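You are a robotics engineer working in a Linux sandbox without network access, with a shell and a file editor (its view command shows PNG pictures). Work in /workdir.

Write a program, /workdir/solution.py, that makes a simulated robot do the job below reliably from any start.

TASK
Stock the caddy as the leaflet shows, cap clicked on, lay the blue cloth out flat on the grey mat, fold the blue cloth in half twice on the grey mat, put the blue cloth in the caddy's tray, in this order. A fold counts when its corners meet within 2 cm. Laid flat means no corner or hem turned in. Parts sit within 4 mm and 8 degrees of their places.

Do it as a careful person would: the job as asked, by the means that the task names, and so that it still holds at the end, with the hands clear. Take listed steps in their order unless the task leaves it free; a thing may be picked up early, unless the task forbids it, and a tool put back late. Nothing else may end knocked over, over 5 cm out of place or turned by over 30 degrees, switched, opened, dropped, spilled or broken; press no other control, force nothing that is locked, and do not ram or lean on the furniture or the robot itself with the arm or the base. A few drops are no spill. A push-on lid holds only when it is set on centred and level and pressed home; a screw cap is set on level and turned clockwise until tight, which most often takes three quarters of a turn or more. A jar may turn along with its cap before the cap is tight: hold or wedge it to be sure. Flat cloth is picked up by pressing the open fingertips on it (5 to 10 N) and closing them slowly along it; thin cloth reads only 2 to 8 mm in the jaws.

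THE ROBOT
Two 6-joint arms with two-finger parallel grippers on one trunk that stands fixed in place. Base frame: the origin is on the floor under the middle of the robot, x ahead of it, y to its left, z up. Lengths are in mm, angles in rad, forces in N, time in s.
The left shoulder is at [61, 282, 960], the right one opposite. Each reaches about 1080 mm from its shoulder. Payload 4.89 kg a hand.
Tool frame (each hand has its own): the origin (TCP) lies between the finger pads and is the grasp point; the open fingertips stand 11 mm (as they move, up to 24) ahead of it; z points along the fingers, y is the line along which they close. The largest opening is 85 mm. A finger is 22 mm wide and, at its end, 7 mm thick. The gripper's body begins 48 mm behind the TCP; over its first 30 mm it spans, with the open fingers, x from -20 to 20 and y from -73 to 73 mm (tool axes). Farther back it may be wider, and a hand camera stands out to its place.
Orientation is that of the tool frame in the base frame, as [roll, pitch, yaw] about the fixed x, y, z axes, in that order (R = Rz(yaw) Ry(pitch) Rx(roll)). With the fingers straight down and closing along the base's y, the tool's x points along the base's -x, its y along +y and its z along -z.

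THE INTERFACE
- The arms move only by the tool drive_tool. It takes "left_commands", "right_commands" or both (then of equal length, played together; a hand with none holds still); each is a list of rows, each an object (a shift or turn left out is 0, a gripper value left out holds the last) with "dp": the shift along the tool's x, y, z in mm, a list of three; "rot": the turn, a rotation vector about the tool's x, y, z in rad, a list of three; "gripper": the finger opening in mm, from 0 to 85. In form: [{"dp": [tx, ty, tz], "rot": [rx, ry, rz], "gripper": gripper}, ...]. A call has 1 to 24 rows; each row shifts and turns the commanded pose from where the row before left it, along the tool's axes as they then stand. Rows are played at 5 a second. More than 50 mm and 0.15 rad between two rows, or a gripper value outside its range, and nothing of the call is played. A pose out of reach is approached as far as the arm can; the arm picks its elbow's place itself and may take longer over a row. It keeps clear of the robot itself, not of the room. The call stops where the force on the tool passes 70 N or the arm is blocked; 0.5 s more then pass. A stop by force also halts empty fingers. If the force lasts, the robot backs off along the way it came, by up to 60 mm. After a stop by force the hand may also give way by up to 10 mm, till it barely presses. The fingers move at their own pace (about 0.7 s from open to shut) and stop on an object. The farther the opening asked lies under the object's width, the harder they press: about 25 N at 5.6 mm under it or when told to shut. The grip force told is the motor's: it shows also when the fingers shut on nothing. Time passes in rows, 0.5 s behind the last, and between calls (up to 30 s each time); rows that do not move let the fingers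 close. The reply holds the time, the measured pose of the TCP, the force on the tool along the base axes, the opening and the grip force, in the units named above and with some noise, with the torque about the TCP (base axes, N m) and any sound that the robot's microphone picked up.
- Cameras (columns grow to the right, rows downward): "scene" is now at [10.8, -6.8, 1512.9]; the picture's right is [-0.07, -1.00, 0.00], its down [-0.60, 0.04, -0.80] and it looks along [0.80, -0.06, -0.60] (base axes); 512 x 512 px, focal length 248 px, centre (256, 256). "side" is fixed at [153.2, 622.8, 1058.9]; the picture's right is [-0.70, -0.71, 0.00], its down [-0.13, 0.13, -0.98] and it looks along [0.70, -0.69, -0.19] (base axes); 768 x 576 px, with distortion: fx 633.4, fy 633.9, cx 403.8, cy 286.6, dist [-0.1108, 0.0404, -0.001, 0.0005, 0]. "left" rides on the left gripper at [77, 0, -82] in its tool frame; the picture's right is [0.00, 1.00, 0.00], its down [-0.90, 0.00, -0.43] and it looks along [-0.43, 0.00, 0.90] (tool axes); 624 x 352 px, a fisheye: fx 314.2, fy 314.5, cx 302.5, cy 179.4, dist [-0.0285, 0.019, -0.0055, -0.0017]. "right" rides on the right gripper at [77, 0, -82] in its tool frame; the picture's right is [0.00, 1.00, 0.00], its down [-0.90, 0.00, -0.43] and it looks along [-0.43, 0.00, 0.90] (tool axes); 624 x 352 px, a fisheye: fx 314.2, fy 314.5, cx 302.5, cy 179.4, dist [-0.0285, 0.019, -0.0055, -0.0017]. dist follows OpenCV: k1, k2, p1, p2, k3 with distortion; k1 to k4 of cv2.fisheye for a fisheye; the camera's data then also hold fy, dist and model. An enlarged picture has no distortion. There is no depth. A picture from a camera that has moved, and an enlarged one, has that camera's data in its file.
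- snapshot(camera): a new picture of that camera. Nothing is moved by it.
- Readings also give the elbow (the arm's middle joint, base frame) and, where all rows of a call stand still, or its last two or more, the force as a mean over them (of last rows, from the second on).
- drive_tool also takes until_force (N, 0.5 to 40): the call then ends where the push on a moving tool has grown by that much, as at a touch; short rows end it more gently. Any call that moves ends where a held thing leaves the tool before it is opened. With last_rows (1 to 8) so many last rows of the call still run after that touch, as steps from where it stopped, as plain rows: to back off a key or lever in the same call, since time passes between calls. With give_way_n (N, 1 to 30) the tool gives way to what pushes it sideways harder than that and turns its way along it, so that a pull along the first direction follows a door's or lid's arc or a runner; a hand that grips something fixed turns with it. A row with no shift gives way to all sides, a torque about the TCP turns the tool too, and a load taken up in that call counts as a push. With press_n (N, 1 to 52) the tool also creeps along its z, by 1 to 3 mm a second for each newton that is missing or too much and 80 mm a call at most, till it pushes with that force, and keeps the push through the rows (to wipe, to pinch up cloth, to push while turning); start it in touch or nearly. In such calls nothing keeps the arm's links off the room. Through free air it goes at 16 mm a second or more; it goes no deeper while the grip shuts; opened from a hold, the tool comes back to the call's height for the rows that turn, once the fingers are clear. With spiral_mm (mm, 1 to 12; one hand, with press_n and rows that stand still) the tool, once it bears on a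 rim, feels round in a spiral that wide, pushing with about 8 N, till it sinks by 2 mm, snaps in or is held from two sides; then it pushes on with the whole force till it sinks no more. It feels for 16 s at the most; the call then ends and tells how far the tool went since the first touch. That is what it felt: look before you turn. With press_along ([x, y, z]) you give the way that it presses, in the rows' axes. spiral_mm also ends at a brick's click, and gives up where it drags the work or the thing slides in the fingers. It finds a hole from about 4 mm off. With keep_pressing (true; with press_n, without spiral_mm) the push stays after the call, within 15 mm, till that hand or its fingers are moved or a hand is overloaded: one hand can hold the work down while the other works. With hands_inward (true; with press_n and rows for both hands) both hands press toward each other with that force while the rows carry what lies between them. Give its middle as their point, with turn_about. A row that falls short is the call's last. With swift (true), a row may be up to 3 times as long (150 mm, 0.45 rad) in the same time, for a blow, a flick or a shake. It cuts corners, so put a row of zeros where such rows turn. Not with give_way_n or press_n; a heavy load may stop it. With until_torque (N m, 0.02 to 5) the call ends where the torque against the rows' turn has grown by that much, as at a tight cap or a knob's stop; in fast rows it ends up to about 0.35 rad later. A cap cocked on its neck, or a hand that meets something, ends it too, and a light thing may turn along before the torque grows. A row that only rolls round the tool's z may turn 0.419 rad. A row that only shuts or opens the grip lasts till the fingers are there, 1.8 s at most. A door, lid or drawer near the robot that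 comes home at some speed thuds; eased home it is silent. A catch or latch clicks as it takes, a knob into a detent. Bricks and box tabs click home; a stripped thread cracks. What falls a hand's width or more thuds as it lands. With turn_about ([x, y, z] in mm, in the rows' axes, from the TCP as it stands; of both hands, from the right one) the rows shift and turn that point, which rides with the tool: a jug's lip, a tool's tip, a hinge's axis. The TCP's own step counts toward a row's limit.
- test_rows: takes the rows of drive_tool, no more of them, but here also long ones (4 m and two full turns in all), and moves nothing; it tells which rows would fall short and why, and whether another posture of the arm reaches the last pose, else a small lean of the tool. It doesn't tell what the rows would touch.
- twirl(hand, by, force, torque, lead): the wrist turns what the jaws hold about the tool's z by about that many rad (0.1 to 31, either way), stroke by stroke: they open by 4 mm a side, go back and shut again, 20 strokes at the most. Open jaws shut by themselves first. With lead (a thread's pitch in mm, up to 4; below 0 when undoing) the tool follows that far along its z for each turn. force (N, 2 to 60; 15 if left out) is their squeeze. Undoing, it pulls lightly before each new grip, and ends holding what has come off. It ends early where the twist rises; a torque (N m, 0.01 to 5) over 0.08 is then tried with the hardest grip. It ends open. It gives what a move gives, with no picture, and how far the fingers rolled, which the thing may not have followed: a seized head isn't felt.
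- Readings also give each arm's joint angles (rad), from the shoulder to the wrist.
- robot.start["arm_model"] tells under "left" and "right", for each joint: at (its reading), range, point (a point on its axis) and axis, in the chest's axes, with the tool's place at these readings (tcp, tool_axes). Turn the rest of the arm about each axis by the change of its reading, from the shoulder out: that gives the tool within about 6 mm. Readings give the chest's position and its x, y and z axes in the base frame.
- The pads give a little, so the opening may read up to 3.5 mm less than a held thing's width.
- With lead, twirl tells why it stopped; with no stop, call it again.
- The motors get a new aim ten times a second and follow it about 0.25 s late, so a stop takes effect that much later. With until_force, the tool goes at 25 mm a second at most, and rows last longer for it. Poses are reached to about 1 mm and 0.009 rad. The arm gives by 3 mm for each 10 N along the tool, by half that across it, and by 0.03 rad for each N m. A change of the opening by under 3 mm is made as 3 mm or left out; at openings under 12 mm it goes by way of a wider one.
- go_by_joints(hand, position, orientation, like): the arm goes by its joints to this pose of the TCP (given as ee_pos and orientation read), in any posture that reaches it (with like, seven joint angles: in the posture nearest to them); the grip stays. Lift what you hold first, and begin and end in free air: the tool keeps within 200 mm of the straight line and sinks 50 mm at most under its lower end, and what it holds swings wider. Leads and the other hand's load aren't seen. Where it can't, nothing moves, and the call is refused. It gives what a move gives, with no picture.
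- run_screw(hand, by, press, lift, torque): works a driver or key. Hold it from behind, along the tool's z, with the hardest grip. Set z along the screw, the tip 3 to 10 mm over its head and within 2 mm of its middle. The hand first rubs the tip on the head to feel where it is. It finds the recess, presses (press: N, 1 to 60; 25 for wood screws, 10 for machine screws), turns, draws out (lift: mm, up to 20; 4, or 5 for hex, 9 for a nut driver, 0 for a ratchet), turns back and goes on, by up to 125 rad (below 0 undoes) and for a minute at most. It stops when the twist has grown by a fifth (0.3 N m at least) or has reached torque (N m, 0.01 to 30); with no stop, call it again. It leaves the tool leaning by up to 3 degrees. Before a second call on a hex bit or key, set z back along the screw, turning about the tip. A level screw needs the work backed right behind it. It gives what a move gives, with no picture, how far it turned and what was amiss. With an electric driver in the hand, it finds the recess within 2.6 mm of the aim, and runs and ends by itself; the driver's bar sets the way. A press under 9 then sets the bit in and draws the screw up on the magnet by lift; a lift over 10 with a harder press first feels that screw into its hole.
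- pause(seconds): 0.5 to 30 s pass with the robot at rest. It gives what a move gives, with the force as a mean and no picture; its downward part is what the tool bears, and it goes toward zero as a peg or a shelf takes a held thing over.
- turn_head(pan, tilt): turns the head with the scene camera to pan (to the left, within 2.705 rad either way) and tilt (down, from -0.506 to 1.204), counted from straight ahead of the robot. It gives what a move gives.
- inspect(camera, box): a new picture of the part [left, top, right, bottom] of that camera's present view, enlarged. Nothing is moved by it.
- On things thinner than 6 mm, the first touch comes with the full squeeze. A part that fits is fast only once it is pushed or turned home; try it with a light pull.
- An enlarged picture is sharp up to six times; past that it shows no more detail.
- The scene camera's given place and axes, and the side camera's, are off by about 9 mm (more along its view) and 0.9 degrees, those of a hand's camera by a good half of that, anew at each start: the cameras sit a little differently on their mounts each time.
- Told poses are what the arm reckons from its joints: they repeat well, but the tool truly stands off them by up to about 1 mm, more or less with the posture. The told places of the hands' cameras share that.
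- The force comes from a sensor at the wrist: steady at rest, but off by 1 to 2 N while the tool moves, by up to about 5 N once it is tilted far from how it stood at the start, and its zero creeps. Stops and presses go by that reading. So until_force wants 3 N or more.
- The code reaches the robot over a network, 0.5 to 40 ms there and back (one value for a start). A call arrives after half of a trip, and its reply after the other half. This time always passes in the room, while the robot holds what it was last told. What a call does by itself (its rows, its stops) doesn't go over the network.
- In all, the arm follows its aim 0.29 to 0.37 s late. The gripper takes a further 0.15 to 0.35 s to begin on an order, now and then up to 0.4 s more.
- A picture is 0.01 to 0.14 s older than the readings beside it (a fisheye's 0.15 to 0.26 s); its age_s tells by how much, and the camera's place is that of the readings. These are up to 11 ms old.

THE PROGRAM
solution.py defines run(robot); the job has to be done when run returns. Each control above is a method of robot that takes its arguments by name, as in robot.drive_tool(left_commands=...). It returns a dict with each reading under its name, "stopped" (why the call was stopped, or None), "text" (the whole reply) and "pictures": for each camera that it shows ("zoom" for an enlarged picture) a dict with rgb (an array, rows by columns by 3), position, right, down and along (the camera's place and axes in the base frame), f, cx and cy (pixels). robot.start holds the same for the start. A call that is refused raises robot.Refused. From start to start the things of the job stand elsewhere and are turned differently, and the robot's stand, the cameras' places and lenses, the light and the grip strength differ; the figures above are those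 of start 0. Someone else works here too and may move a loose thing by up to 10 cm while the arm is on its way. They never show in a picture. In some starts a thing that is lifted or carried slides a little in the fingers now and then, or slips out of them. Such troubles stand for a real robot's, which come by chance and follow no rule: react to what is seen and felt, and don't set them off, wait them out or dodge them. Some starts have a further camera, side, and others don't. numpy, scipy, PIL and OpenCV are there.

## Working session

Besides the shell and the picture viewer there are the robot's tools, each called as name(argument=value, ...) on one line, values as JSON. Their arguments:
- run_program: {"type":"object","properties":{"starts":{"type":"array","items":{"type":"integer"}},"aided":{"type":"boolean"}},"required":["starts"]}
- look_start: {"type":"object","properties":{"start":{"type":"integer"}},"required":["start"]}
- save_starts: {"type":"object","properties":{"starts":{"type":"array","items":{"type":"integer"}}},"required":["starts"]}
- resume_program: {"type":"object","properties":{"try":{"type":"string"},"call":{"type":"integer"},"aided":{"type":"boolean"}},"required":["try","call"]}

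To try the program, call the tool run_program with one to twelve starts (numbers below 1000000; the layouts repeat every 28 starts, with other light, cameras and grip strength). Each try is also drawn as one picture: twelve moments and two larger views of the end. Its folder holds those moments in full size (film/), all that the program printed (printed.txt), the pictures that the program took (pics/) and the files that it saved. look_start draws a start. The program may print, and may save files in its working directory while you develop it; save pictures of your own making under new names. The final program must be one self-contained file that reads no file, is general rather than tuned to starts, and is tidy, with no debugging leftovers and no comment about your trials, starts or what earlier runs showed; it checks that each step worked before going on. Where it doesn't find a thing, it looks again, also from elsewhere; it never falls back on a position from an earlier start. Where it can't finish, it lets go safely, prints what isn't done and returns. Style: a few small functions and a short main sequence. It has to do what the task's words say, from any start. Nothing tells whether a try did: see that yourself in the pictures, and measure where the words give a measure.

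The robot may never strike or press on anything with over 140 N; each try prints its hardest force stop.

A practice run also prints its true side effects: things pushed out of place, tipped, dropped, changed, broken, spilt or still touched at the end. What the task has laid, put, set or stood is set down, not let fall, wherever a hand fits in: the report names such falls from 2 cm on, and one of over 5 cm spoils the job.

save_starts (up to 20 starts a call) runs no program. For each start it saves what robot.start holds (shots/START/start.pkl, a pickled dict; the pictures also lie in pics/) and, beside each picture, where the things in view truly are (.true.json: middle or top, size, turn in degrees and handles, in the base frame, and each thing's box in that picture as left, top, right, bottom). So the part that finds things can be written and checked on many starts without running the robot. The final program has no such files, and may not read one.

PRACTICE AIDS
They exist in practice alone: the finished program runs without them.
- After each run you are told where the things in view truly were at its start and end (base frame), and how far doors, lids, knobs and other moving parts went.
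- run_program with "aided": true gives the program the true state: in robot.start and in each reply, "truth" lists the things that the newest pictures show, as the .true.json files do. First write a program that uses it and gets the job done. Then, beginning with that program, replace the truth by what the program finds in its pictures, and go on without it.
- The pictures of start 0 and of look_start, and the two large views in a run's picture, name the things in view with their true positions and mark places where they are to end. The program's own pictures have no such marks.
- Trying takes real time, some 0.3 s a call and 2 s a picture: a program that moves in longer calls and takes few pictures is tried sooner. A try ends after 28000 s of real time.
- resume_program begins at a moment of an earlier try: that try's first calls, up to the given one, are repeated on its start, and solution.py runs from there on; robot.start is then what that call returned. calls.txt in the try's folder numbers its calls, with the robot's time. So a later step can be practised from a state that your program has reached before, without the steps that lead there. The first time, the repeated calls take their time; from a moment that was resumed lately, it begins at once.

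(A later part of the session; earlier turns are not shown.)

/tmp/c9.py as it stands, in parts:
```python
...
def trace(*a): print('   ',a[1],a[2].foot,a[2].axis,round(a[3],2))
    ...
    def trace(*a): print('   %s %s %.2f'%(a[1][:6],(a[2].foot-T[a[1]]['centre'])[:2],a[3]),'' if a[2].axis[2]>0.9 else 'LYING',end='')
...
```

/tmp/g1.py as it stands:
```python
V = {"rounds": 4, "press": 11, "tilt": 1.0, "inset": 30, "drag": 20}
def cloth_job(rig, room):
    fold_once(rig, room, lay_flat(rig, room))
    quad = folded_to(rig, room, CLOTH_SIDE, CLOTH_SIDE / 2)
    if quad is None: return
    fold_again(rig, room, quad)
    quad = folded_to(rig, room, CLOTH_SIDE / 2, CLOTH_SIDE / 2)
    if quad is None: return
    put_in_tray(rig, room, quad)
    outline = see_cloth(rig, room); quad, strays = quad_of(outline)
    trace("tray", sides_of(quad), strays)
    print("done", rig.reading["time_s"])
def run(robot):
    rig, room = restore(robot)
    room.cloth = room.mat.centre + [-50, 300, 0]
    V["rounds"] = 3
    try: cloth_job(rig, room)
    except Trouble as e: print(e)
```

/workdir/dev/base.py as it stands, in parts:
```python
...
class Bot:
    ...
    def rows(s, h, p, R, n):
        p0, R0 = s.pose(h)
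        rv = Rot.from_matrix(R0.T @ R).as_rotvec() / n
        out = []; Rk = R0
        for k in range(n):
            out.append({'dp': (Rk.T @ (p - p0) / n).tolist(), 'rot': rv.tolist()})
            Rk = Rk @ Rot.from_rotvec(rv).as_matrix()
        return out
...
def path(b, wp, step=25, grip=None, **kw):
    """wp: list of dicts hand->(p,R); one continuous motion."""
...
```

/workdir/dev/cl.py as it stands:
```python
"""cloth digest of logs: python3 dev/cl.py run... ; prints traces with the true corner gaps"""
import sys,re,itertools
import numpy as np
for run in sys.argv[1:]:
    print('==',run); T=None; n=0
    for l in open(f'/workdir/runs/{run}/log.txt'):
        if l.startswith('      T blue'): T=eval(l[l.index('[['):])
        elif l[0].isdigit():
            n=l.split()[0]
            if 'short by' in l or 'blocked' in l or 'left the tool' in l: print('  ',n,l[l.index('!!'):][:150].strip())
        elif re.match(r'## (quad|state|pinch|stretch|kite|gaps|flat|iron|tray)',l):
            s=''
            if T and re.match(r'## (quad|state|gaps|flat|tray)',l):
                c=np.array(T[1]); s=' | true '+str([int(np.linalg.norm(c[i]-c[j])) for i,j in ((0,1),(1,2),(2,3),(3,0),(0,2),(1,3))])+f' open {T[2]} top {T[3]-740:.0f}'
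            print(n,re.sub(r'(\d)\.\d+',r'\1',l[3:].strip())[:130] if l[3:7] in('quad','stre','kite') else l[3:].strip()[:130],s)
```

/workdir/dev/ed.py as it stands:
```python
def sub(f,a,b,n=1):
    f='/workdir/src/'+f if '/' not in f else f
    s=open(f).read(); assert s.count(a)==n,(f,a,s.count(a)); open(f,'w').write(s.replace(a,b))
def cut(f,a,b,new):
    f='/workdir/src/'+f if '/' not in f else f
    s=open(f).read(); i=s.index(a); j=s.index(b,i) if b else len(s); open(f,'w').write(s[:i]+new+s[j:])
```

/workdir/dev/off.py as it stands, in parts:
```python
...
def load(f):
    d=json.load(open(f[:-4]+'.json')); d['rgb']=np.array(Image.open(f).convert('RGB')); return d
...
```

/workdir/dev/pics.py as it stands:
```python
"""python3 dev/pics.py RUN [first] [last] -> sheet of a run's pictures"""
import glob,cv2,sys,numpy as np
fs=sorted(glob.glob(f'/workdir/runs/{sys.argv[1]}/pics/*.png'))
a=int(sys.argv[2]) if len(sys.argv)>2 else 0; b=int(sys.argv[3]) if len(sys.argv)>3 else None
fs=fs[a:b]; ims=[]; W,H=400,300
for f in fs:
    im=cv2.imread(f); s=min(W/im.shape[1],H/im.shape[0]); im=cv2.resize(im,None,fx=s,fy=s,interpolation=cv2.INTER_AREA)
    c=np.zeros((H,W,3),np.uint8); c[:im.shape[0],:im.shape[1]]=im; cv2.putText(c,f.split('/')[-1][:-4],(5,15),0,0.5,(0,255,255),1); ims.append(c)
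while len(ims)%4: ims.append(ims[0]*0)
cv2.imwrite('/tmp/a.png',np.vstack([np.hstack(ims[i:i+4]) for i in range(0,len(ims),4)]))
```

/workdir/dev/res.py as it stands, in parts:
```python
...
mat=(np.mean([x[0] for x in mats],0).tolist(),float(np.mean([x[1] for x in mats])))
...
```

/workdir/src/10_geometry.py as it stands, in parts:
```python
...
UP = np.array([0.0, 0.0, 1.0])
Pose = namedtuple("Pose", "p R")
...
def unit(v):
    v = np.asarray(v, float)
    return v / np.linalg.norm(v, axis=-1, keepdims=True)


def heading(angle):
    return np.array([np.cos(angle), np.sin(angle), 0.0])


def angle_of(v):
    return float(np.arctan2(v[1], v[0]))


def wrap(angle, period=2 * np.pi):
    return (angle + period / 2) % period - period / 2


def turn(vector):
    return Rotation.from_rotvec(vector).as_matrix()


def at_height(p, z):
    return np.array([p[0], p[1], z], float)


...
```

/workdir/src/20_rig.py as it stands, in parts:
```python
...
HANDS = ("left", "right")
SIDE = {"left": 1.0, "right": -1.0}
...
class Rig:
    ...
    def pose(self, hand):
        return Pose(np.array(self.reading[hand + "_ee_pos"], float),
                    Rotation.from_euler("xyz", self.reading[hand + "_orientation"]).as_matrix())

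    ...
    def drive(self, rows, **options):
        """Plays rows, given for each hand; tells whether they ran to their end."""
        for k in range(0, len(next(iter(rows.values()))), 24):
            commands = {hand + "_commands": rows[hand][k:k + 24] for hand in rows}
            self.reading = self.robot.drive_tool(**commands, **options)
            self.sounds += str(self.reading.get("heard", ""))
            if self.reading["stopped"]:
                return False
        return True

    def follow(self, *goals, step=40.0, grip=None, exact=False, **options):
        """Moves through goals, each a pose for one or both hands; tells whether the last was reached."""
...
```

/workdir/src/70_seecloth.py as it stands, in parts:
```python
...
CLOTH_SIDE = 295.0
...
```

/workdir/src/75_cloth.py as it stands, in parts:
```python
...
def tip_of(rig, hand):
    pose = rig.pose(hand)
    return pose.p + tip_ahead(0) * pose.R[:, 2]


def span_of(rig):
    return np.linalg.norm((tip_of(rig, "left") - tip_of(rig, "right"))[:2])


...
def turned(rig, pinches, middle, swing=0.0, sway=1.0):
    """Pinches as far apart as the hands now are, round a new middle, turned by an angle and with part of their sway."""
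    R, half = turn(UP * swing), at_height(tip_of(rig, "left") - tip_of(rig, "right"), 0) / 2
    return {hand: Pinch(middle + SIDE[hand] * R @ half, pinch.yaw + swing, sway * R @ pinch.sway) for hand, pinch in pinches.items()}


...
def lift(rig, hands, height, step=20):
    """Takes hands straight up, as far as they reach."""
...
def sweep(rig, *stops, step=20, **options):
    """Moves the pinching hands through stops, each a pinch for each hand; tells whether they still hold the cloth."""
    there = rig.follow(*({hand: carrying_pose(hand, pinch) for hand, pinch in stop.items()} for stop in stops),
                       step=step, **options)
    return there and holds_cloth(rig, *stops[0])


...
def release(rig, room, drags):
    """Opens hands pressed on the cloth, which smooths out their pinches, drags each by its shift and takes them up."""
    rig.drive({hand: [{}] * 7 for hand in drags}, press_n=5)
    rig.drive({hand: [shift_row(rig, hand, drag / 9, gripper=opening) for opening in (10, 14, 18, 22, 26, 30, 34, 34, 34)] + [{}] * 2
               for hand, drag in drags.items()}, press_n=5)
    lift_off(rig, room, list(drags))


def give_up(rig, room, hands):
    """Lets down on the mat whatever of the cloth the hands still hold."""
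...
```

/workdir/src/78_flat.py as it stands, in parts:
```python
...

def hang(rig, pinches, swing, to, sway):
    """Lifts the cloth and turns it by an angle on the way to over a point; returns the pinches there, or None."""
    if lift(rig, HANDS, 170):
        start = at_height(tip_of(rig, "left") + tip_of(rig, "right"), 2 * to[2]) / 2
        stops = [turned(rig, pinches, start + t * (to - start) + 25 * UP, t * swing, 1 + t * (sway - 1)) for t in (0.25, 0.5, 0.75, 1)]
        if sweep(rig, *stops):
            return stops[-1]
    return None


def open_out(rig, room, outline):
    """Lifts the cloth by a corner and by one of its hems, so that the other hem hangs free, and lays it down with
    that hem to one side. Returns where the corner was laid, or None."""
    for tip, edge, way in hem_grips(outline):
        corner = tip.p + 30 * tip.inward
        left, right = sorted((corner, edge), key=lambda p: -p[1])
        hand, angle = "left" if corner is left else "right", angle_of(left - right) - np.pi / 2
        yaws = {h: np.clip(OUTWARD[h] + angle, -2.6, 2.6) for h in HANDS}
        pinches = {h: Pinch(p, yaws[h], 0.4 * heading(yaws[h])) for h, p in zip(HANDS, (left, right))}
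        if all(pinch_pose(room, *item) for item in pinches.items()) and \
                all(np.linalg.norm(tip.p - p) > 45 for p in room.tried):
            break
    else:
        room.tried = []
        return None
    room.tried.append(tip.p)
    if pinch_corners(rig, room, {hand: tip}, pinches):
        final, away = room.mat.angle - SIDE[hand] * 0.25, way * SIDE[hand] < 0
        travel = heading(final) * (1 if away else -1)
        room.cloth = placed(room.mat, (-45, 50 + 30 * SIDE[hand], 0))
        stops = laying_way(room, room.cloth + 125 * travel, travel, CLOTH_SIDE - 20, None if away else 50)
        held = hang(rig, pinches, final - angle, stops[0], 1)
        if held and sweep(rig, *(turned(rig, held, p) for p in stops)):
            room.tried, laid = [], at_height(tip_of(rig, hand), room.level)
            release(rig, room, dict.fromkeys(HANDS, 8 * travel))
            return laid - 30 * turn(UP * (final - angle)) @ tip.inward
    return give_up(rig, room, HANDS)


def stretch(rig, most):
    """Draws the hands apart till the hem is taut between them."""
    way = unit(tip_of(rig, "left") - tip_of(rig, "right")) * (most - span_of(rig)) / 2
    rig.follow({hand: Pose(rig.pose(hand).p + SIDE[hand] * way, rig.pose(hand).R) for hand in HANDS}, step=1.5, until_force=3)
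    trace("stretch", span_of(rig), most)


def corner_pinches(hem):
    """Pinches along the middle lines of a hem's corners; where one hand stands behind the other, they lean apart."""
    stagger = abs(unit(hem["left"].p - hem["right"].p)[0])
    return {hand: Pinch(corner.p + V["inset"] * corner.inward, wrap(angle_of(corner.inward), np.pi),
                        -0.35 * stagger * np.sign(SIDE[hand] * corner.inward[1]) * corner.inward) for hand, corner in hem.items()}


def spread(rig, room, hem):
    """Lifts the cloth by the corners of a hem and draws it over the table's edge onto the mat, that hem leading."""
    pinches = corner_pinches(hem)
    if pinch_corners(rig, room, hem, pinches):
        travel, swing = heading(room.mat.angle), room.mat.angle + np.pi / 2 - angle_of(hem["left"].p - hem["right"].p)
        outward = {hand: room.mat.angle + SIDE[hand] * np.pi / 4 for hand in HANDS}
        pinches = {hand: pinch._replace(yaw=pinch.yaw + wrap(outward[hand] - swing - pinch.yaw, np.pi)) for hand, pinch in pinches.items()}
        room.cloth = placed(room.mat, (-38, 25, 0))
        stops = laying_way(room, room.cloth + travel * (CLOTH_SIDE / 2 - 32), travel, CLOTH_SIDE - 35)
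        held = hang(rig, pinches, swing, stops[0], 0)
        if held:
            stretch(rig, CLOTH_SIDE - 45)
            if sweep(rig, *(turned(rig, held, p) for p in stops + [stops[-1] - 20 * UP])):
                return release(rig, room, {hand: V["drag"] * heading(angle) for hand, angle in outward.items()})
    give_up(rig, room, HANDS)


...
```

View /tmp/a.png

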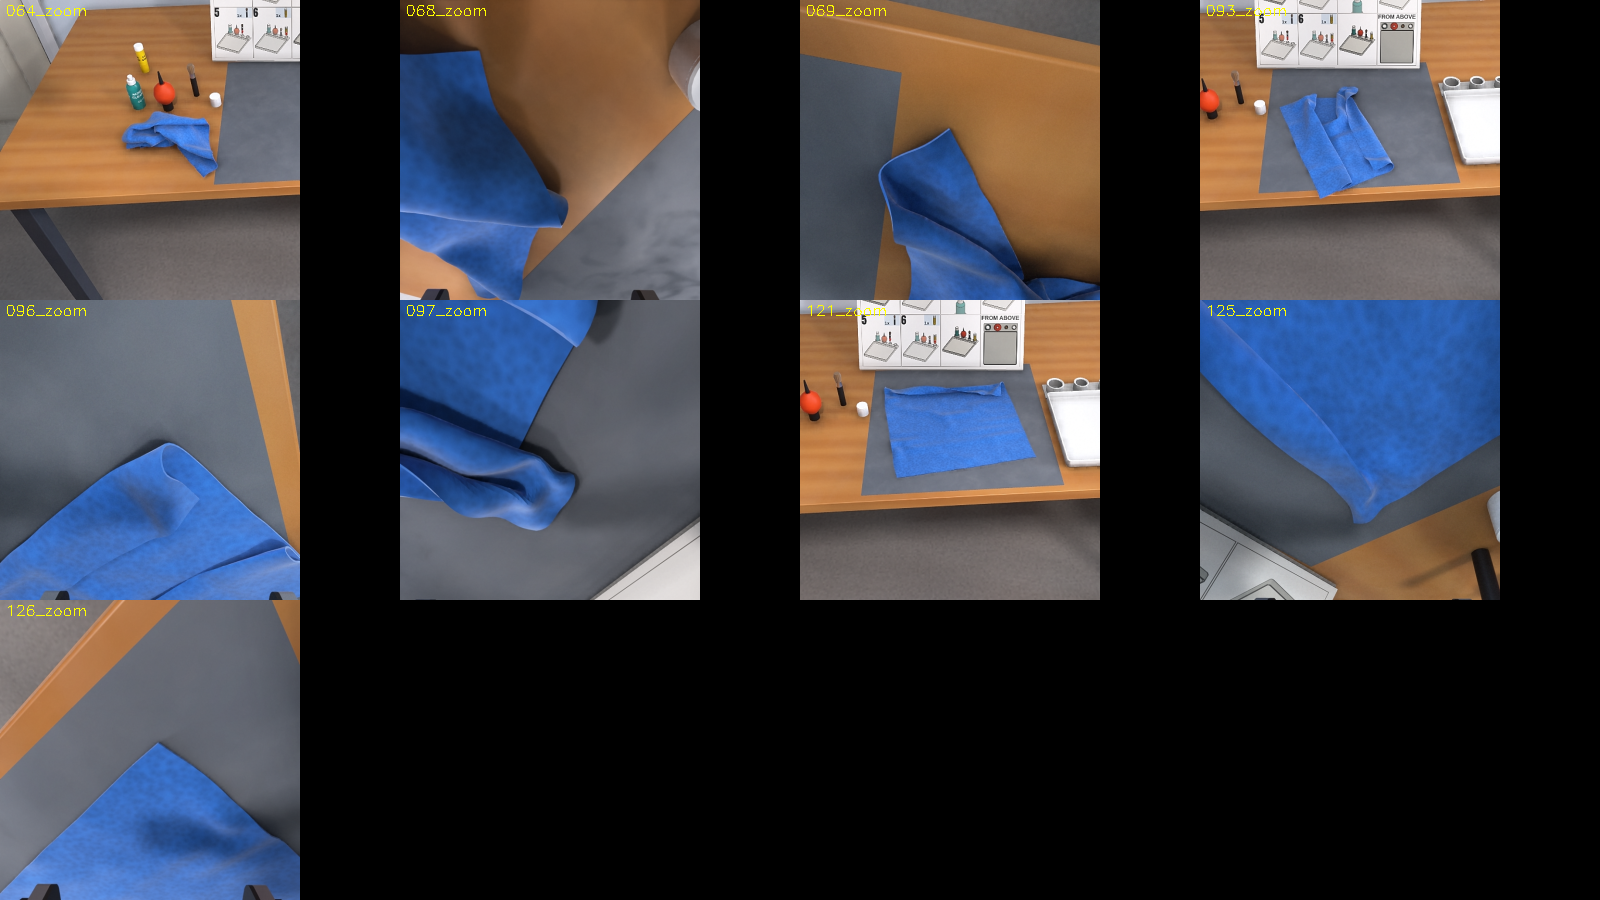

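```bash
cd /workdir; cat runs/038_start5/log.txt | cut -c1-420 | sed -n '60,125p'; python3 - <<'E'
import pickle,glob
s=pickle.load(open(sorted(glob.glob('/workdir/shots/*/start.pkl'))[0],'rb'))
for h in ('left','right'):
    print(h, s[h+'_joint angles'], s[h+'_ee_pos'], s[h+'_orientation'])
    m=s['arm_model'][h]
    print(m)
E
```

```text
      T blue cloth [[775.0, -9.0, 746.0], [[604.0, 24.0, 741.0], [675.0, -83.0, 743.0], [928.0, -61.0, 769.0], [874.0, 123.0, 742.0]], 0.53, 771.0]
33 157.6 drive right=6 left=6 press_n=2 l[911.7, -28.8, 769.6] F[-1.1, -1.0, 2.2] w2.4 g42.0 r[676.9, -96.0, 766.8] F[4.0, 1.6, 2.7] w2.4 g41.8
      T blue cloth [[774.0, -9.0, 746.0], [[604.0, 24.0, 741.0], [674.0, -83.0, 743.0], [916.0, -62.0, 767.0], [874.0, 123.0, 742.0]], 0.53, 771.0]
## pinch {'right': (2.4, 41.8), 'left': (2.4, 42.0)}
34 160.0 drive left=9 right=9 l[907.4, -33.6, 943.3] F[-2.0, -0.5, 0.0] w2.0 g41.3 r[677.0, -96.2, 934.8] F[4.8, 1.3, -0.7] w2.4 g41.4
      T blue cloth [[789.0, -37.0, 818.0], [[617.0, 3.0, 741.0], [677.0, -84.0, 906.0], [914.0, -65.0, 934.0], [891.0, 95.0, 742.0]], 0.46, 934.0]
35 165.4 drive right=24 left=24 l[550.5, 91.3, 1062.0] F[0.1, -1.4, 0.7] w2.0 g41.7 r[537.6, -147.1, 1063.7] F[0.2, 2.4, 0.0] w2.4 g41.5
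      T blue cloth [[546.0, -37.0, 928.0], [[547.0, -198.0, 799.0], [534.0, -150.0, 1033.0], [577.0, 103.0, 1046.0], [505.0, 87.0, 781.0]], 0.13, 1055.0]
36 166.2 drive right=1 left=1 l[532.5, 93.6, 1062.4] F[0.2, -2.0, 0.4] w2.0 g41.9 r[533.1, -146.3, 1063.4] F[0.3, 2.3, -0.4] w2.4 g41.9
      T blue cloth [[536.0, -35.0, 928.0], [[556.0, -195.0, 798.0], [530.0, -149.0, 1032.0], [558.0, 106.0, 1046.0], [482.0, 84.0, 783.0]], 0.12, 1055.0]
37 167.6 drive left=4 right=4 until_force=3 l[532.5, 94.8, 1062.3] F[-0.2, -3.1, -0.1] w2.0 g41.7 r[533.0, -147.5, 1063.3] F[0.1, 4.0, -0.4] w2.4 g42.4 !! stopped in row 4 (right hand): the force on the tool changed by as much as was asked; the commanded pose now l |  {'stopped in row 4 (right hand)': "the force on the tool changed by as much as was asked; the commanded pose now lies on the row's line, as far along a
      T blue cloth [[539.0, -34.0, 928.0], [[538.0, -194.0, 799.0], [529.0, -150.0, 1032.0], [558.0, 107.0, 1046.0], [506.0, 92.0, 780.0]], 0.11, 1055.0]
## stretch 241.941 250.000
38 173.1 drive right=24 left=24 l[856.3, 96.5, 809.7] F[-0.6, -4.4, 0.4] w2.0 g42.2 r[855.9, -147.0, 809.9] F[-0.2, 4.6, 0.0] w2.4 g42.1
      T blue cloth [[764.0, -36.0, 752.0], [[642.0, -201.0, 741.0], [853.0, -150.0, 779.0], [882.0, 109.0, 793.0], [611.0, 89.0, 742.0]], 0.83, 802.0]
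39 174.7 drive right=5 left=5 l[903.3, 96.7, 771.5] F[-0.1, -4.4, 3.5] w2.0 g41.2 r[903.6, -147.0, 771.0] F[0.0, 4.8, 1.2] w2.4 g42.0
      T blue cloth [[805.0, -36.0, 743.0], [[680.0, -200.0, 741.0], [900.0, -151.0, 742.0], [929.0, 110.0, 755.0], [650.0, 90.0, 742.0]], 0.86, 763.0]
40 176.7 drive left=7 right=7 press_n=5 l[903.5, 96.9, 771.1] F[-0.1, -4.5, 3.9] w2.0 g41.4 r[903.5, -146.8, 766.5] F[0.4, 5.6, 2.4] w2.4 g42.4
      T blue cloth [[805.0, -36.0, 742.0], [[680.0, -200.0, 741.0], [899.0, -152.0, 741.0], [929.0, 110.0, 755.0], [650.0, 90.0, 742.0]], 0.86, 759.0]
41 179.5 drive left=11 right=11 press_n=5 l[916.6, 111.7, 764.7] F[-1.2, -2.0, 5.3] w33.6 g0.4 r[917.6, -162.6, 763.7] F[0.0, 2.8, 4.5] w34.9 g1.2
      T blue cloth [[823.0, -41.0, 742.0], [[700.0, -208.0, 741.0], [901.0, -161.0, 744.0], [937.0, 126.0, 749.0], [664.0, 81.0, 742.0]], 0.87, 762.0]
42 180.9 drive left=4 right=4 l[916.8, 112.7, 806.9] F[0.7, 0.0, -0.1] w33.6 g0.0 r[917.6, -163.2, 806.7] F[0.2, -0.3, -0.4] w34.4 g0.0
      T blue cloth [[822.0, -41.0, 743.0], [[701.0, -209.0, 741.0], [897.0, -161.0, 742.0], [951.0, 119.0, 746.0], [664.0, 81.0, 742.0]], 0.86, 764.0]
43 182.1 drive left=3 right=3 l[915.6, 112.9, 890.2] F[1.0, 0.7, 0.0] w33.6 g0.1 r[916.4, -163.5, 889.3] F[0.2, -0.3, -0.5] w34.4 g0.0
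      T blue cloth [[822.0, -41.0, 742.0], [[701.0, -209.0, 741.0], [897.0, -161.0, 742.0], [951.0, 119.0, 746.0], [664.0, 81.0, 742.0]], 0.86, 764.0]
44 186.2 drive left=13 l[601.6, 480.7, 1100.6] F[0.0, 0.4, 0.2] w33.6 g0.1
45 191.0 drive right=21 r[598.8, -480.2, 1099.2] F[0.6, 0.2, 0.3] w34.4 g0.0
46 None inspe camera=scene box=[184, 234, 329, 326]
## state 0.905 [293.15 245.18 299.57 287.99] [ 4.03  1.49 10.61  7.4 ]
47 195.5 drive right=18 left=18 l[678.2, 65.7, 835.3] F[1.8, 0.3, 0.6] w70.8 g0.1 r[919.1, 89.7, 833.6] F[1.0, 0.2, -0.5] w70.4 g0.1
48 196.5 drive right=1 left=1 l[678.2, 65.7, 835.3] F[1.9, 0.4, 0.7] w70.8 g0.1 r[919.1, 89.6, 833.8] F[0.9, 0.1, -0.4] w70.4 g0.0
49 None inspe camera=right box=[155, 0, 425, 188]
50 None inspe camera=left box=[173, 0, 430, 213]
## corner [948.27 121.58] [1.02 3.6  0.  ]
## corner [663.61  80.1 ] [1.74 0.17 0.  ]
51 198.8 drive right=4 left=4 l[682.2, 65.5, 809.1] F[1.9, 1.1, 0.4] w30.8 g0.1 r[922.4, 92.6, 810.2] F[0.6, 0.6, -0.8] w30.4 g0.0
52 200.1 drive right=3 left=3 l[682.7, 66.7, 810.1] F[2.0, 0.9, 0.4] w30.8 g0.1 r[922.5, 92.6, 809.2] F[0.7, 0.1, -0.5] w30.4 g0.0
53 201.5 drive right=4 left=4 l[682.5, 65.4, 771.0] F[1.7, 0.6, 0.8] w30.8 g0.1 r[922.4, 92.9, 770.9] F[0.8, -0.3, -0.3] w30.4 g0.1
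      T blue cloth [[822.0, -41.0, 743.0], [[701.0, -209.0, 741.0], [897.0, -161.0, 742.0], [951.0, 119.0, 746.0], [664.0, 81.0, 742.0]], 0.86, 764.0]
54 203.9 drive right=9 left=9 press_n=7 l[684.0, 63.8, 767.0] F[0.2, 1.0, 6.9] w30.8 g0.3 r[926.3, 97.7, 765.5] F[0.5, -0.7, 7.8] w30.8 g0.7
      T blue cloth [[823.0, -40.0, 743.0], [[701.0, -209.0, 741.0], [897.0, -161.0, 743.0], [953.0, 121.0, 746.0], [666.0, 81.0, 742.0]], 0.87, 764.0]
55 206.7 drive right=6 left=6 press_n=7 l[686.3, 63.8, 767.5] F[5.7, 1.1, 8.9] w1.5 g41.2 r[926.1, 97.9, 766.0] F[-1.3, -1.2, 7.3] w2.4 g41.8
      T blue cloth [[827.0, -38.0, 743.0], [[699.0, -203.0, 741.0], [987.0, -151.0, 750.0], [948.0, 124.0, 753.0], [669.0, 77.0, 750.0]], 0.89, 758.0]
56 208.5 drive right=6 left=6 press_n=2 l[685.3, 64.1, 767.6] F[5.9, 1.0, 4.6] w1.5 g41.7 r[924.2, 96.6, 766.4] F[-1.4, 0.3, 3.0] w2.4 g41.7
      T blue cloth [[826.0, -38.0, 743.0], [[699.0, -203.0, 741.0], [987.0, -150.0, 751.0], [946.0, 123.0, 754.0], [668.0, 77.0, 750.0]], 0.89, 758.0]
## pinch {'right': (2.4, 41.7), 'left': (1.5, 41.7)}
57 210.9 drive left=9 right=9 l[686.0, 63.9, 934.1] F[9.5, 5.8, -3.7] w1.5 g41.7 r[920.4, 99.5, 939.8] F[-1.2, -0.5, -0.9] w2.4 g41.6
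      T blue cloth [[824.0, 28.0, 814.0], [[703.0, -99.0, 741.0], [985.0, -46.0, 745.0], [945.0, 123.0, 928.0], [668.0, 78.0, 906.0]], 0.54, 933.0]
58 212.1 drive right=24 left=24 l[688.0, 43.3, 954.9] F[1.3, 0.9, -0.2] w1.3 g40.9 r[892.9, 110.9, 963.6] F[1.4, 0.1, -0.3] w2.4 g41.6 !!  |  {'left hand out of reach, approached as far as the arm can': 'row 2 (row 2: the arm would meet the other arm; short by 5.0 mm and 0.035 rad)'}
      T blue cloth [[812.0, 42.0, 825.0], [[711.0, -90.0, 741.0], [978.0, 10.0, 741.0], [913.0, 138.0, 950.0], [667.0, 51.0, 933.0]], 0.46, 956.0]
59 212.9 drive right=24 left=24 l[688.5, 43.8, 954.8] F[1.0, 0.6, 0.6] w1.3 g40.6 r[892.7, 111.1, 963.5] F[1.1, -0.2, -1.1] w2.4 g41.7 !!  |  {'right hand out of reach, approached as far as the arm can': 'row 1 (row 1: the arm would meet the other arm; short by 4.0 mm and 0.105 rad)'}
      T blue cloth [[812.0, 43.0, 825.0], [[711.0, -90.0, 741.0], [978.0, 11.0, 741.0], [913.0, 138.0, 950.0], [668.0, 52.0, 933.0]], 0.47, 956.0]
60 213.7 drive right=24 left=24 l[688.3, 42.9, 954.6] F[1.0, 0.0, 0.5] w1.3 g41.1 r[892.7, 111.2, 963.6] F[1.1, -0.2, -1.6] w2.4 g42.1 !!  |  {'right hand out of reach, approached as far as the arm can': 'row 1 (row 1: the arm would meet the other arm; short by 5.0 mm and 0.122 rad)'}
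      T blue cloth [[812.0, 42.0, 825.0], [[711.0, -90.0, 741.0], [978.0, 11.0, 741.0], [913.0, 138.0, 950.0], [667.0, 51.0, 933.0]], 0.47, 956.0]
61 218.7 drive right=24 left=24 l[726.9, 137.4, 951.0] F[1.2, 0.6, 0.4] w1.3 g41.4 r[890.5, 161.2, 978.7] F[1.5, -0.7, -0.2] w2.4 g41.4 !!  |  {'left hand out of reach, approached as far as the arm can': 'row 22 (row 22: joint 6 at its end (1 is at the shoulder); short by 3.0 mm and 0.07 rad)', 'right hand out of reach, approached as far as the arm can': 'row 22 (row 22: joint 3 at its end (1 is at the shoulder); sho
      T blue cloth [[840.0, 111.0, 830.0], [[720.0, 11.0, 741.0], [1000.0, 68.0, 751.0], [899.0, 191.0, 961.0], [755.0, 138.0, 945.0]], 0.37, 970.0]
62 219.8 drive right=4 left=4 l[726.8, 137.1, 950.9] F[0.6, 0.8, -0.2] w1.3 g40.3 r[890.0, 162.6, 980.1] F[0.6, -0.9, -0.9] w2.4 g41.6 !!  |  {'left hand out of reach, approached as far as the arm can': 'row 1 (row 1: joint 6 at its end (1 is at the shoulder); short by 5.0 mm and 0.122 rad)'}
      T blue cloth [[841.0, 113.0, 830.0], [[721.0, 16.0, 741.0], [1002.0, 72.0, 754.0], [898.0, 193.0, 962.0], [755.0, 138.0, 945.0]], 0.36, 972.0]
## pinch give up ['left', 'right']
63 221.1 drive left=24 right=24 l[723.9, 138.1, 968.5] F[1.3, 1.0, -0.5] w1.3 g40.6 r[884.8, 166.7, 1007.2] F[0.7, 0.2, -1.5] w2.4 g41.7 !!  |  {'left hand out of reach, approached as far as the arm can': 'row 2 (row 2: joint 6 at its end (1 is at the shoulder); short by 19.0 mm and 0.052 rad)'}
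      T blue cloth [[841.0, 132.0, 848.0], [[743.0, 47.0, 741.0], [922.0, 79.0, 756.0], [892.0, 199.0, 992.0], [752.0, 139.0, 962.0]], 0.24, 999.0]
64 222.9 drive left=6 right=6 l[742.0, 68.6, 889.8] F[1.2, 0.2, 0.1] w1.3 g41.0 r[902.8, 78.8, 952.7] F[0.5, 0.3, -0.2] w2.4 g41.7
      T blue cloth [[850.0, 89.0, 803.0], [[742.0, 49.0, 741.0], [946.0, 104.0, 741.0], [910.0, 109.0, 935.0], [770.0, 69.0, 883.0]], 0.28, 944.0]
65 224.9 drive left=7 right=7 press_n=5 l[744.1, 66.4, 876.5] F[1.0, 1.0, 0.4] w1.3 g40.9 r[908.5, 83.7, 938.7] F[1.3, -0.7, -0.7] w2.4 g42.0
      T blue cloth [[852.0, 88.0, 794.0], [[742.0, 49.0, 741.0], [945.0, 104.0, 741.0], [915.0, 115.0, 921.0], [772.0, 67.0, 870.0]], 0.28, 930.0]
66 228.5 drive left=11 right=11 press_n=5 l[748.5, 63.3, 855.9] F[1.4, 0.9, 0.0] w33.6 g0.0 r[916.1, 92.2, 916.4] F[0.7, -0.4, -0.4] w33.6 g0.1
left [-0.009, 0.119, 0.0, 1.607, 1.726, 1.571, -0.009] [598.9, 290.5, 1079.1] [3.142, 0.0, 3.141]
{'at': [-0.00873, 0.11886, 0.0, 1.6078, 1.72665, 1.57062, -0.00873], 'range': [[-2.96706, 2.96706], [-1.65806, 1.95477], [0.0, 0.0], [0.03491, 2.86234], [-1.15192, 4.76475], [-2.96706, 2.96706], [-3.05433, 3.05433]], 'point': [[60.0, 420.0, 0.0], [61.2, 282.0, 0.0], [61.2, 282.0, 0.0], [110.5, 413.4, 422.0], [497.7, 416.8, 361.2], [498.8, 289.8, 361.2], [598.8, 290.6, 261.2]], 'axis': [[0.0, 0.0, -1.0], [-0.0086, 1.0, 0.0], [0.0, 0.0, 0.0], [-0.0086, 1.0, 0.0], [0.0086, -1.0, 0.0], [1.0, 0.0086, 0.0001], [-0.0001, 0.0002, 1.0]], 'slides': [False, False, False, False, False, False, False], 'tcp': [598.8, 290.6, 119.1], 'tool_axes': [[-1.0, 0.0001, -0.0001], [0.0001, 1.0, -0.0002], [0.0001, -0.0002, -1.0]]}
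right [0.232, 0.098, 0.0, 1.747, 1.845, 1.571, 0.234] [534.1, -170.0, 1034.4] [-3.141, 0.0, 3.14]
{'at': [0.23283, 0.09844, 0.0, 1.74707, 1.84569, 1.57045, 0.23335], 'range': [[-2.96706, 2.96706], [-1.65806, 1.95477], [0.0, 0.0], [0.03491, 2.86234], [-1.15192, 4.76475], [-2.96706, 2.96706], [-3.05433, 3.05433]], 'point': [[60.0, -420.0, 0.0], [28.2, -285.7, 0.0], [28.2, -285.7, 0.0], [99.1, -403.6, 422.9], [466.2, -316.5, 316.6], [436.9, -192.9, 316.6], [534.2, -169.8, 216.6]], 'axis': [[0.0, 0.0, 1.0], [-0.2307, 0.973, 0.0], [0.0, 0.0, 0.0], [-0.2307, 0.973, 0.0], [0.2307, -0.973, 0.0], [-0.973, -0.2307, 0.0], [-0.0001, 0.0003, -1.0]], 'slides': [False, False, False, False, False, False, False], 'tcp': [534.2, -169.8, 74.5], 'tool_axes': [[-1.0, 0.0006, 0.0001], [0.0006, 1.0, 0.0003], [-0.0001, 0.0003, -1.0]]}
```

```bash
cd /workdir; cat > /tmp/e.py <<'E'
import sys; sys.path.insert(0,'dev')
from ed import *
sub('20_rig.py','''        for k in range(0, len(next(iter(rows.values()))), 24):
''','''        count = len(next(iter(rows.values())))
        for k in range(0, count, 24):
''')
sub('20_rig.py','''            if self.reading["stopped"]:
                return False
        return True''','''            if self.reading["stopped"] or k + 24 < count and any("out of reach" in key for key in self.reading):
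                return False
        return True''')
sub('78_flat.py','room.mat.angle + np.pi / 2 - angle_of(hem["left"].p - hem["right"].p)','wrap(room.mat.angle + np.pi / 2 - angle_of(hem["left"].p - hem["right"].p))')
cut('78_flat.py','def hang(','def open_out(','''def stretch(rig, most):
    """Draws the hands apart till the cloth is taut between them."""
    way = unit(tip_of(rig, "left") - tip_of(rig, "right")) * (most - span_of(rig)) / 2
    rig.follow({hand: Pose(rig.pose(hand).p + SIDE[hand] * way, rig.pose(hand).R) for hand in HANDS}, step=1.8, until_force=3)
    trace("stretch", span_of(rig), most)


def draw_out(rig, pinches, swing, stops, sway):
    """Lifts the pinched cloth, turns it by an angle, stretches it and lays it down along stops, the hands
    keeping a part of their sway; tells whether they still hold it."""
    if not lift(rig, HANDS, 170):
        return False
    start, end = at_height(tip_of(rig, "left") + tip_of(rig, "right"), 2 * stops[0][2]) / 2, stops[0]
    way = [turned(rig, pinches, start + t * (end - start) + 25 * UP, t * swing, 1 + t * (sway - 1)) for t in (0.25, 0.5, 0.75, 1)]
    if not sweep(rig, *way):
        return False
    stretch(rig, CLOTH_SIDE - 45)
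    return sweep(rig, *(turned(rig, way[-1], p) for p in stops + [stops[-1] - 20 * UP]))


''')
cut('78_flat.py','''        held = hang(rig, pinches, final - angle''','def corner_pinches(','''        if draw_out(rig, pinches, final - angle, stops, 1):
            room.tried, laid = [], at_height(tip_of(rig, hand), room.level)
            release(rig, room, dict.fromkeys(HANDS, 8 * travel))
            return laid - 30 * turn(UP * (final - angle)) @ tip.inward
    return give_up(rig, room, HANDS)


''')
cut('78_flat.py','''        held = hang(rig, pinches, swing''','''    give_up(rig, room, HANDS)


def on_mat''','''        if draw_out(rig, pinches, swing, stops, 0):
            return release(rig, room, {hand: V["drag"] * heading(angle) for hand, angle in outward.items()})
''')
E
python3 /tmp/e.py;  python3 dev/res.py 032_start5 /tmp/g1.py; sed -n 35,125p src/78_flat.py
```

```text
1643 solution.py
                fault = 40 * tip.angle - np.linalg.norm(tip.p - middle) + np.mean([within(hull, p) for p in ring[:k + 8]])
                grips.append((fault, tip, ring[k] + 12 * inward, way))
    return [grip[1:] for grip in sorted(grips, key=lambda grip: grip[0])]


def stretch(rig, most):
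    """Draws the hands apart till the cloth is taut between them."""
    way = unit(tip_of(rig, "left") - tip_of(rig, "right")) * (most - span_of(rig)) / 2
    rig.follow({hand: Pose(rig.pose(hand).p + SIDE[hand] * way, rig.pose(hand).R) for hand in HANDS}, step=1.8, until_force=3)
    trace("stretch", span_of(rig), most)


def draw_out(rig, pinches, swing, stops, sway):
    """Lifts the pinched cloth, turns it by an angle, stretches it and lays it down along stops, the hands
    keeping a part of their sway; tells whether they still hold it."""
    if not lift(rig, HANDS, 170):
        return False
    start, end = at_height(tip_of(rig, "left") + tip_of(rig, "right"), 2 * stops[0][2]) / 2, stops[0]
    way = [turned(rig, pinches, start + t * (end - start) + 25 * UP, t * swing, 1 + t * (sway - 1)) for t in (0.25, 0.5, 0.75, 1)]
    if not sweep(rig, *way):
        return False
    stretch(rig, CLOTH_SIDE - 45)
    return sweep(rig, *(turned(rig, way[-1], p) for p in stops + [stops[-1] - 20 * UP]))


def open_out(rig, room, outline):
    """Lifts the cloth by a corner and by one of its hems, so that the other hem hangs free, and lays it down with
    that hem to one side. Returns where the corner was laid, or None."""
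    for tip, edge, way in hem_grips(outline):
        corner = tip.p + 30 * tip.inward
        left, right = sorted((corner, edge), key=lambda p: -p[1])
        hand, angle = "left" if corner is left else "right", angle_of(left - right) - np.pi / 2
        yaws = {h: np.clip(OUTWARD[h] + angle, -2.6, 2.6) for h in HANDS}
        pinches = {h: Pinch(p, yaws[h], 0.4 * heading(yaws[h])) for h, p in zip(HANDS, (left, right))}
        if all(pinch_pose(room, *item) for item in pinches.items()) and \
                all(np.linalg.norm(tip.p - p) > 45 for p in room.tried):
            break
    else:
        room.tried = []
        return None
    room.tried.append(tip.p)
    if pinch_corners(rig, room, {hand: tip}, pinches):
        final, away = room.mat.angle - SIDE[hand] * 0.25, way * SIDE[hand] < 0
        travel = heading(final) * (1 if away else -1)
        room.cloth = placed(room.mat, (-45, 50 + 30 * SIDE[hand], 0))
        stops = laying_way(room, room.cloth + 125 * travel, travel, CLOTH_SIDE - 20, None if away else 50)
        if draw_out(rig, pinches, final - angle, stops, 1):
            room.tried, laid = [], at_height(tip_of(rig, hand), room.level)
            release(rig, room, dict.fromkeys(HANDS, 8 * travel))
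            return laid - 30 * turn(UP * (final - angle)) @ tip.inward
    return give_up(rig, room, HANDS)


def corner_pinches(hem):
    """Pinches along the middle lines of a hem's corners; where one hand stands behind the other, they lean apart."""
    stagger = abs(unit(hem["left"].p - hem["right"].p)[0])
    return {hand: Pinch(corner.p + V["inset"] * corner.inward, wrap(angle_of(corner.inward), np.pi),
                        -0.35 * stagger * np.sign(SIDE[hand] * corner.inward[1]) * corner.inward) for hand, corner in hem.items()}


def spread(rig, room, hem):
    """Lifts the cloth by the corners of a hem and draws it over the table's edge onto the mat, that hem leading."""
    pinches = corner_pinches(hem)
    if pinch_corners(rig, room, hem, pinches):
        travel, swing = heading(room.mat.angle), wrap(room.mat.angle + np.pi / 2 - angle_of(hem["left"].p - hem["right"].p))
        outward = {hand: room.mat.angle + SIDE[hand] * np.pi / 4 for hand in HANDS}
        pinches = {hand: pinch._replace(yaw=pinch.yaw + wrap(outward[hand] - swing - pinch.yaw, np.pi)) for hand, pinch in pinches.items()}
        room.cloth = placed(room.mat, (-38, 25, 0))
        stops = laying_way(room, room.cloth + travel * (CLOTH_SIDE / 2 - 32), travel, CLOTH_SIDE - 35)
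        if draw_out(rig, pinches, swing, stops, 0):
            return release(rig, room, {hand: V["drag"] * heading(angle) for hand, angle in outward.items()})
    give_up(rig, room, HANDS)


def on_mat(room, points, margin=3):
    return abs((points - room.mat.centre) @ turn(UP * room.mat.angle))[:, :2].max() < MAT_SIDE / 2 - margin


def open_hems(outline, quad, strays):
    """The hems of a cloth that lies open, the one with the neatest corners first; of equal ones, a side hem."""
    corners = []
    for p in quad:
        inward = unit(quad.mean(0) - p)
        depth = (outline - p) @ inward
        corners.append(Corner(outline[depth < depth.min() + 1].mean(0), inward, np.pi / 2, np.argmin(depth)))
    faults = np.maximum(strays, 5) + np.roll(np.maximum(strays, 5), -1) + 3 * unit(np.roll(quad, -1, 0) - quad)[:, 1]
    return [{"right": corners[k], "left": corners[(k + 1) % 4]} for k in np.argsort(faults)]


def within_reach(room, hem):
    return (unit(hem["left"].p - hem["right"].p)[1] > -0.35
```

resume_program(try="032_start5", call=45, aided=true)

```text
start 5: the program ran to its end; ended at 250 s after 77 calls; force stops 0; side effects: none; picture: runs/039_start5/film.png
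truly, at the start (base frame, mm): screen cleaner middle [871.0, 349.0, 786.0], turned -117.0 degrees; dust blower middle [857.0, 277.0, 796.0], turned -107.0 degrees; lens brush middle [900.0, 216.0, 787.0], turned -90.0 degrees; swab tube middle [1006.0, 361.0, 781.0], turned -85.0 degrees; sprayer cap middle [865.0, 166.0, 753.0], turned -99.0 degrees; blue cloth middle [756.0, 256.0, 757.0], its own corners [[801.0, 354.0, 741.0], [755.0, 279.0, 741.0], [644.0, 172.0, 741.0], [820.0, 243.0, 741.0]], 21% lying open; grey mat top [825.0, -50.0, 740.0], turned -90.0 degrees; caddy's tray top [775.0, -372.0, 744.0], turned -90.0 degrees; screen care caddy middle [800.0, -372.0, 753.0], turned -90.0 degrees
truly, at the end (base frame, mm): screen cleaner middle [871.0, 349.0, 786.0], turned -117.0 degrees; dust blower middle [857.0, 277.0, 796.0], turned -107.0 degrees; lens brush middle [900.0, 216.0, 787.0], turned -90.0 degrees; swab tube middle [1006.0, 361.0, 781.0], turned -85.0 degrees; sprayer cap middle [865.0, 166.0, 753.0], turned -99.0 degrees; blue cloth middle [701.0, 31.0, 752.0], its own corners [[811.0, 121.0, 741.0], [733.0, 32.0, 741.0], [687.0, -130.0, 745.0], [759.0, 83.0, 757.0]], 26% lying open; grey mat top [825.0, -50.0, 740.0], turned -90.0 degrees; caddy's tray top [775.0, -372.0, 744.0], turned -90.0 degrees; screen care caddy middle [800.0, -372.0, 753.0], turned -90.0 degrees
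the cloth doesn't lie flat
```

```bash
cd /workdir; cat runs/039_start5/log.txt | cut -c1-200 | sed -n '20,58p'; python3 dev/cl.py 039_start5;  python3 dev/pics.py 039_start5 4
```

```text
      T blue cloth [[761.0, 246.0, 753.0], [[798.0, 350.0, 741.0], [754.0, 277.0, 741.0], [647.0, 172.0, 747.0], [846.0, 219.0, 741.0]], 0.21, 789.0]
11 100.4 drive left=6 right=6 press_n=2 l[781.3, 190.6, 770.4] F[0.1, 0.4, 2.2] w1.5 g41.8 r[667.8, 167.0, 766.8] F[1.2, 0.1, 2.9] w2.0 g41.7
      T blue cloth [[761.0, 246.0, 753.0], [[798.0, 350.0, 741.0], [754.0, 277.0, 741.0], [646.0, 171.0, 747.0], [847.0, 218.0, 742.0]], 0.22, 784.0]
## pinch {'left': (1.5, 41.8), 'right': (2.0, 41.7)}
12 102.9 drive left=9 right=9 l[781.5, 191.6, 939.8] F[-0.1, 0.4, 1.1] w1.5 g41.8 r[668.1, 166.8, 934.7] F[1.2, -0.1, -1.7] w2.0 g42.0
      T blue cloth [[751.0, 230.0, 810.0], [[811.0, 330.0, 741.0], [754.0, 275.0, 741.0], [646.0, 170.0, 915.0], [826.0, 162.0, 881.0]], 0.2, 923.0]
13 108.3 drive left=24 right=24 l[525.0, -26.0, 1081.2] F[2.5, 0.9, 0.9] w1.5 g41.6 r[551.4, -138.4, 1081.0] F[0.9, 0.4, -0.2] w2.0 g42.2
      T blue cloth [[530.0, -62.0, 926.0], [[457.0, -12.0, 779.0], [510.0, -125.0, 804.0], [552.0, -160.0, 1057.0], [565.0, 6.0, 1021.0]], 0.12, 1064.0]
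14 109.1 drive left=1 right=1 l[513.7, -37.3, 1082.2] F[2.1, 1.0, 1.3] w1.5 g41.9 r[547.3, -149.5, 1080.6] F[0.3, 0.8, -0.9] w2.0 g41.8
      T blue cloth [[515.0, -77.0, 927.0], [[434.0, -40.0, 782.0], [502.0, -151.0, 805.0], [550.0, -171.0, 1057.0], [553.0, 5.0, 1027.0]], 0.13, 1065.0]
15 114.4 drive left=24 right=24 until_force=3 l[504.1, -2.3, 1082.9] F[2.8, -1.2, 1.2] w1.5 g41.9 r[556.4, -187.0, 1080.6] F[-0.2, 2.3, 0.0] w2.0 g42.2 !! stopped in row 24 (left hand): the force on t
      T blue cloth [[520.0, -70.0, 930.0], [[487.0, 37.0, 775.0], [543.0, -179.0, 802.0], [559.0, -208.0, 1057.0], [553.0, 39.0, 1046.0]], 0.12, 1066.0]
## stretch 173.680 250.000
16 119.8 drive left=24 right=24 l[811.2, 77.3, 819.9] F[3.5, -2.2, 1.2] w1.5 g42.1 r[863.7, -108.0, 820.2] F[-0.8, 3.0, -0.2] w2.0 g42.0
      T blue cloth [[717.0, -16.0, 750.0], [[589.0, 85.0, 668.0], [624.0, -183.0, 751.0], [866.0, -129.0, 797.0], [815.0, 99.0, 741.0]], 0.77, 803.0]
17 121.4 drive left=5 right=5 l[872.2, 92.5, 770.8] F[2.7, -1.8, 1.1] w1.5 g41.6 r[923.8, -93.4, 772.5] F[-1.3, 2.9, 0.8] w2.0 g42.2
      T blue cloth [[766.0, -2.0, 742.0], [[585.0, 101.0, 732.0], [673.0, -170.0, 751.0], [928.0, -114.0, 748.0], [828.0, 87.0, 741.0]], 0.89, 755.0]
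18 123.4 drive left=7 right=7 press_n=5 l[874.4, 91.6, 767.2] F[1.0, 0.8, 6.8] w1.5 g42.0 r[923.8, -91.0, 767.1] F[-0.3, 0.8, 5.4] w2.0 g42.2
      T blue cloth [[768.0, -2.0, 742.0], [[586.0, 103.0, 734.0], [674.0, -170.0, 751.0], [929.0, -111.0, 743.0], [828.0, 87.0, 741.0]], 0.89, 755.0]
19 127.0 drive left=11 right=11 press_n=5 l[881.5, 93.8, 766.2] F[1.2, 0.1, 4.7] w34.0 g0.5 r[931.4, -89.0, 767.5] F[-0.5, -0.9, 5.0] w34.0 g1.1
      T blue cloth [[767.0, -2.0, 742.0], [[586.0, 102.0, 734.0], [674.0, -170.0, 751.0], [931.0, -110.0, 745.0], [822.0, 87.0, 741.0]], 0.9, 756.0]
20 128.5 drive left=4 right=4 l[881.3, 93.7, 809.6] F[2.1, 0.8, 1.2] w34.0 g0.0 r[927.8, -80.3, 812.4] F[0.6, 0.6, 0.6] w34.0 g0.2
      T blue cloth [[767.0, -2.0, 742.0], [[586.0, 102.0, 734.0], [674.0, -170.0, 751.0], [942.0, -106.0, 750.0], [823.0, 87.0, 741.0]], 0.91, 752.0]
21 129.7 drive left=3 right=3 l[881.7, 93.7, 888.7] F[2.5, 0.6, 0.4] w34.0 g0.0 r[926.9, -80.2, 892.9] F[0.5, 0.3, -0.5] w34.0 g0.1
22 133.1 drive left=13 l[600.2, 480.3, 1100.1] F[0.3, 0.2, 0.6] w34.0 g0.0
23 136.8 drive right=15 r[598.5, -479.4, 1098.4] F[-0.2, 0.3, 0.6] w34.0 g0.1
24 None inspe camera=scene box=[185, 234, 331, 328]
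## state 0.920 [291.1  281.86 283.87 289.47] [ 3.52  8.45  9.87 43.55]
25 141.1 drive right=18 left=18 l[917.4, -84.5, 834.3] F[2.0, 0.2, 0.5] w70.0 g0.1 r[686.5, -151.0, 833.3] F[0.4, 0.8, 0.0] w70.0 g0.0
26 141.9 drive right=1 left=1 l[917.5, -84.5, 834.3] F[2.1, 0.5, 0.7] w70.0 g0.1 r[686.7, -151.1, 833.5] F[0.2, 0.9, 0.0] w70.0 g0.1
27 None inspe camera=right box=[165, 8, 414, 219]
28 None inspe camera=left box=[162, 0, 420, 196]
## corner [ 677.93 -169.5 ] [-3.03  4.58  0.  ]
## corner [ 951.76 -104.34] [-2.45 -3.46  0.  ]
29 143.5 drive right=4 left=4 l[914.1, -87.7, 810.1] F[2.5, 0.8, 0.8] w30.0 g0.0 r[686.7, -145.7, 810.2] F[0.2, 0.4, -0.5] w30.0 g0.1
30 144.7 drive right=3 left=3 l[914.1, -87.6, 810.1] F[2.1, 0.4, 0.6] w30.0 g0.1 r[686.7, -145.6, 810.3] F[0.7, -0.1, -0.1] w30.0 g0.1
31 146.1 drive right=4 left=4 l[914.1, -88.5, 771.2] F[1.4, 0.7, 0.5] w30.0 g0.0 r[686.9, -145.7, 770.1] F[0.6, 0.0, 0.5] w30.0 g0.0
      T blue cloth [[767.0, -2.0, 742.0], [[586.0, 102.0, 734.0], [674.0, -170.0, 751.0], [942.0, -106.0, 752.0], [823.0, 87.0, 741.0]], 0.91, 752.0]
32 148.5 drive right=9 left=9 press_n=7 l[918.2, -89.9, 766.9] F[0.3, 1.4, 7.4] w30.0 g0.5 r[688.5, -144.1, 766.2] F[1.1, -0.6, 6.1] w30.0 g0.8
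== 039_start5
1 state 0.227 [151.32 123.9  104.29 250.46] [22.71 31.48  9.84 16.76] 
11 pinch {'left': (1.5, 41.8), 'right': (2.0, 41.7)} 
15 stretch 173 250 
24 state 0.920 [291.1  281.86 283.87 289.47] [ 3.52  8.45  9.87 43.55]  | true [286, 275, 226, 237, 412, 297] open 0.91 top 12
34 pinch {'right': (1.5, 37.0), 'left': (2.4, 42.1)} 
37 pinch give up ['left'] 
   38 !! stopped in row 5 (right hand): the held thing left the tool; the commanded pose is now the measured one |  {'stopped in row 5 (right hand)': 'the h
49 state 0.349 [ 82.96 315.41 147.11 292.26] [18.53 23.2   6.17 13.19]  | true [186, 207, 268, 105, 361, 97] open 0.35 top 43
59 pinch {'left': (0.0, 30.6), 'right': (2.8, 41.7)} 
65 pinch {'left': (4.1, 42.1)} 
68 stretch 91 250 
```

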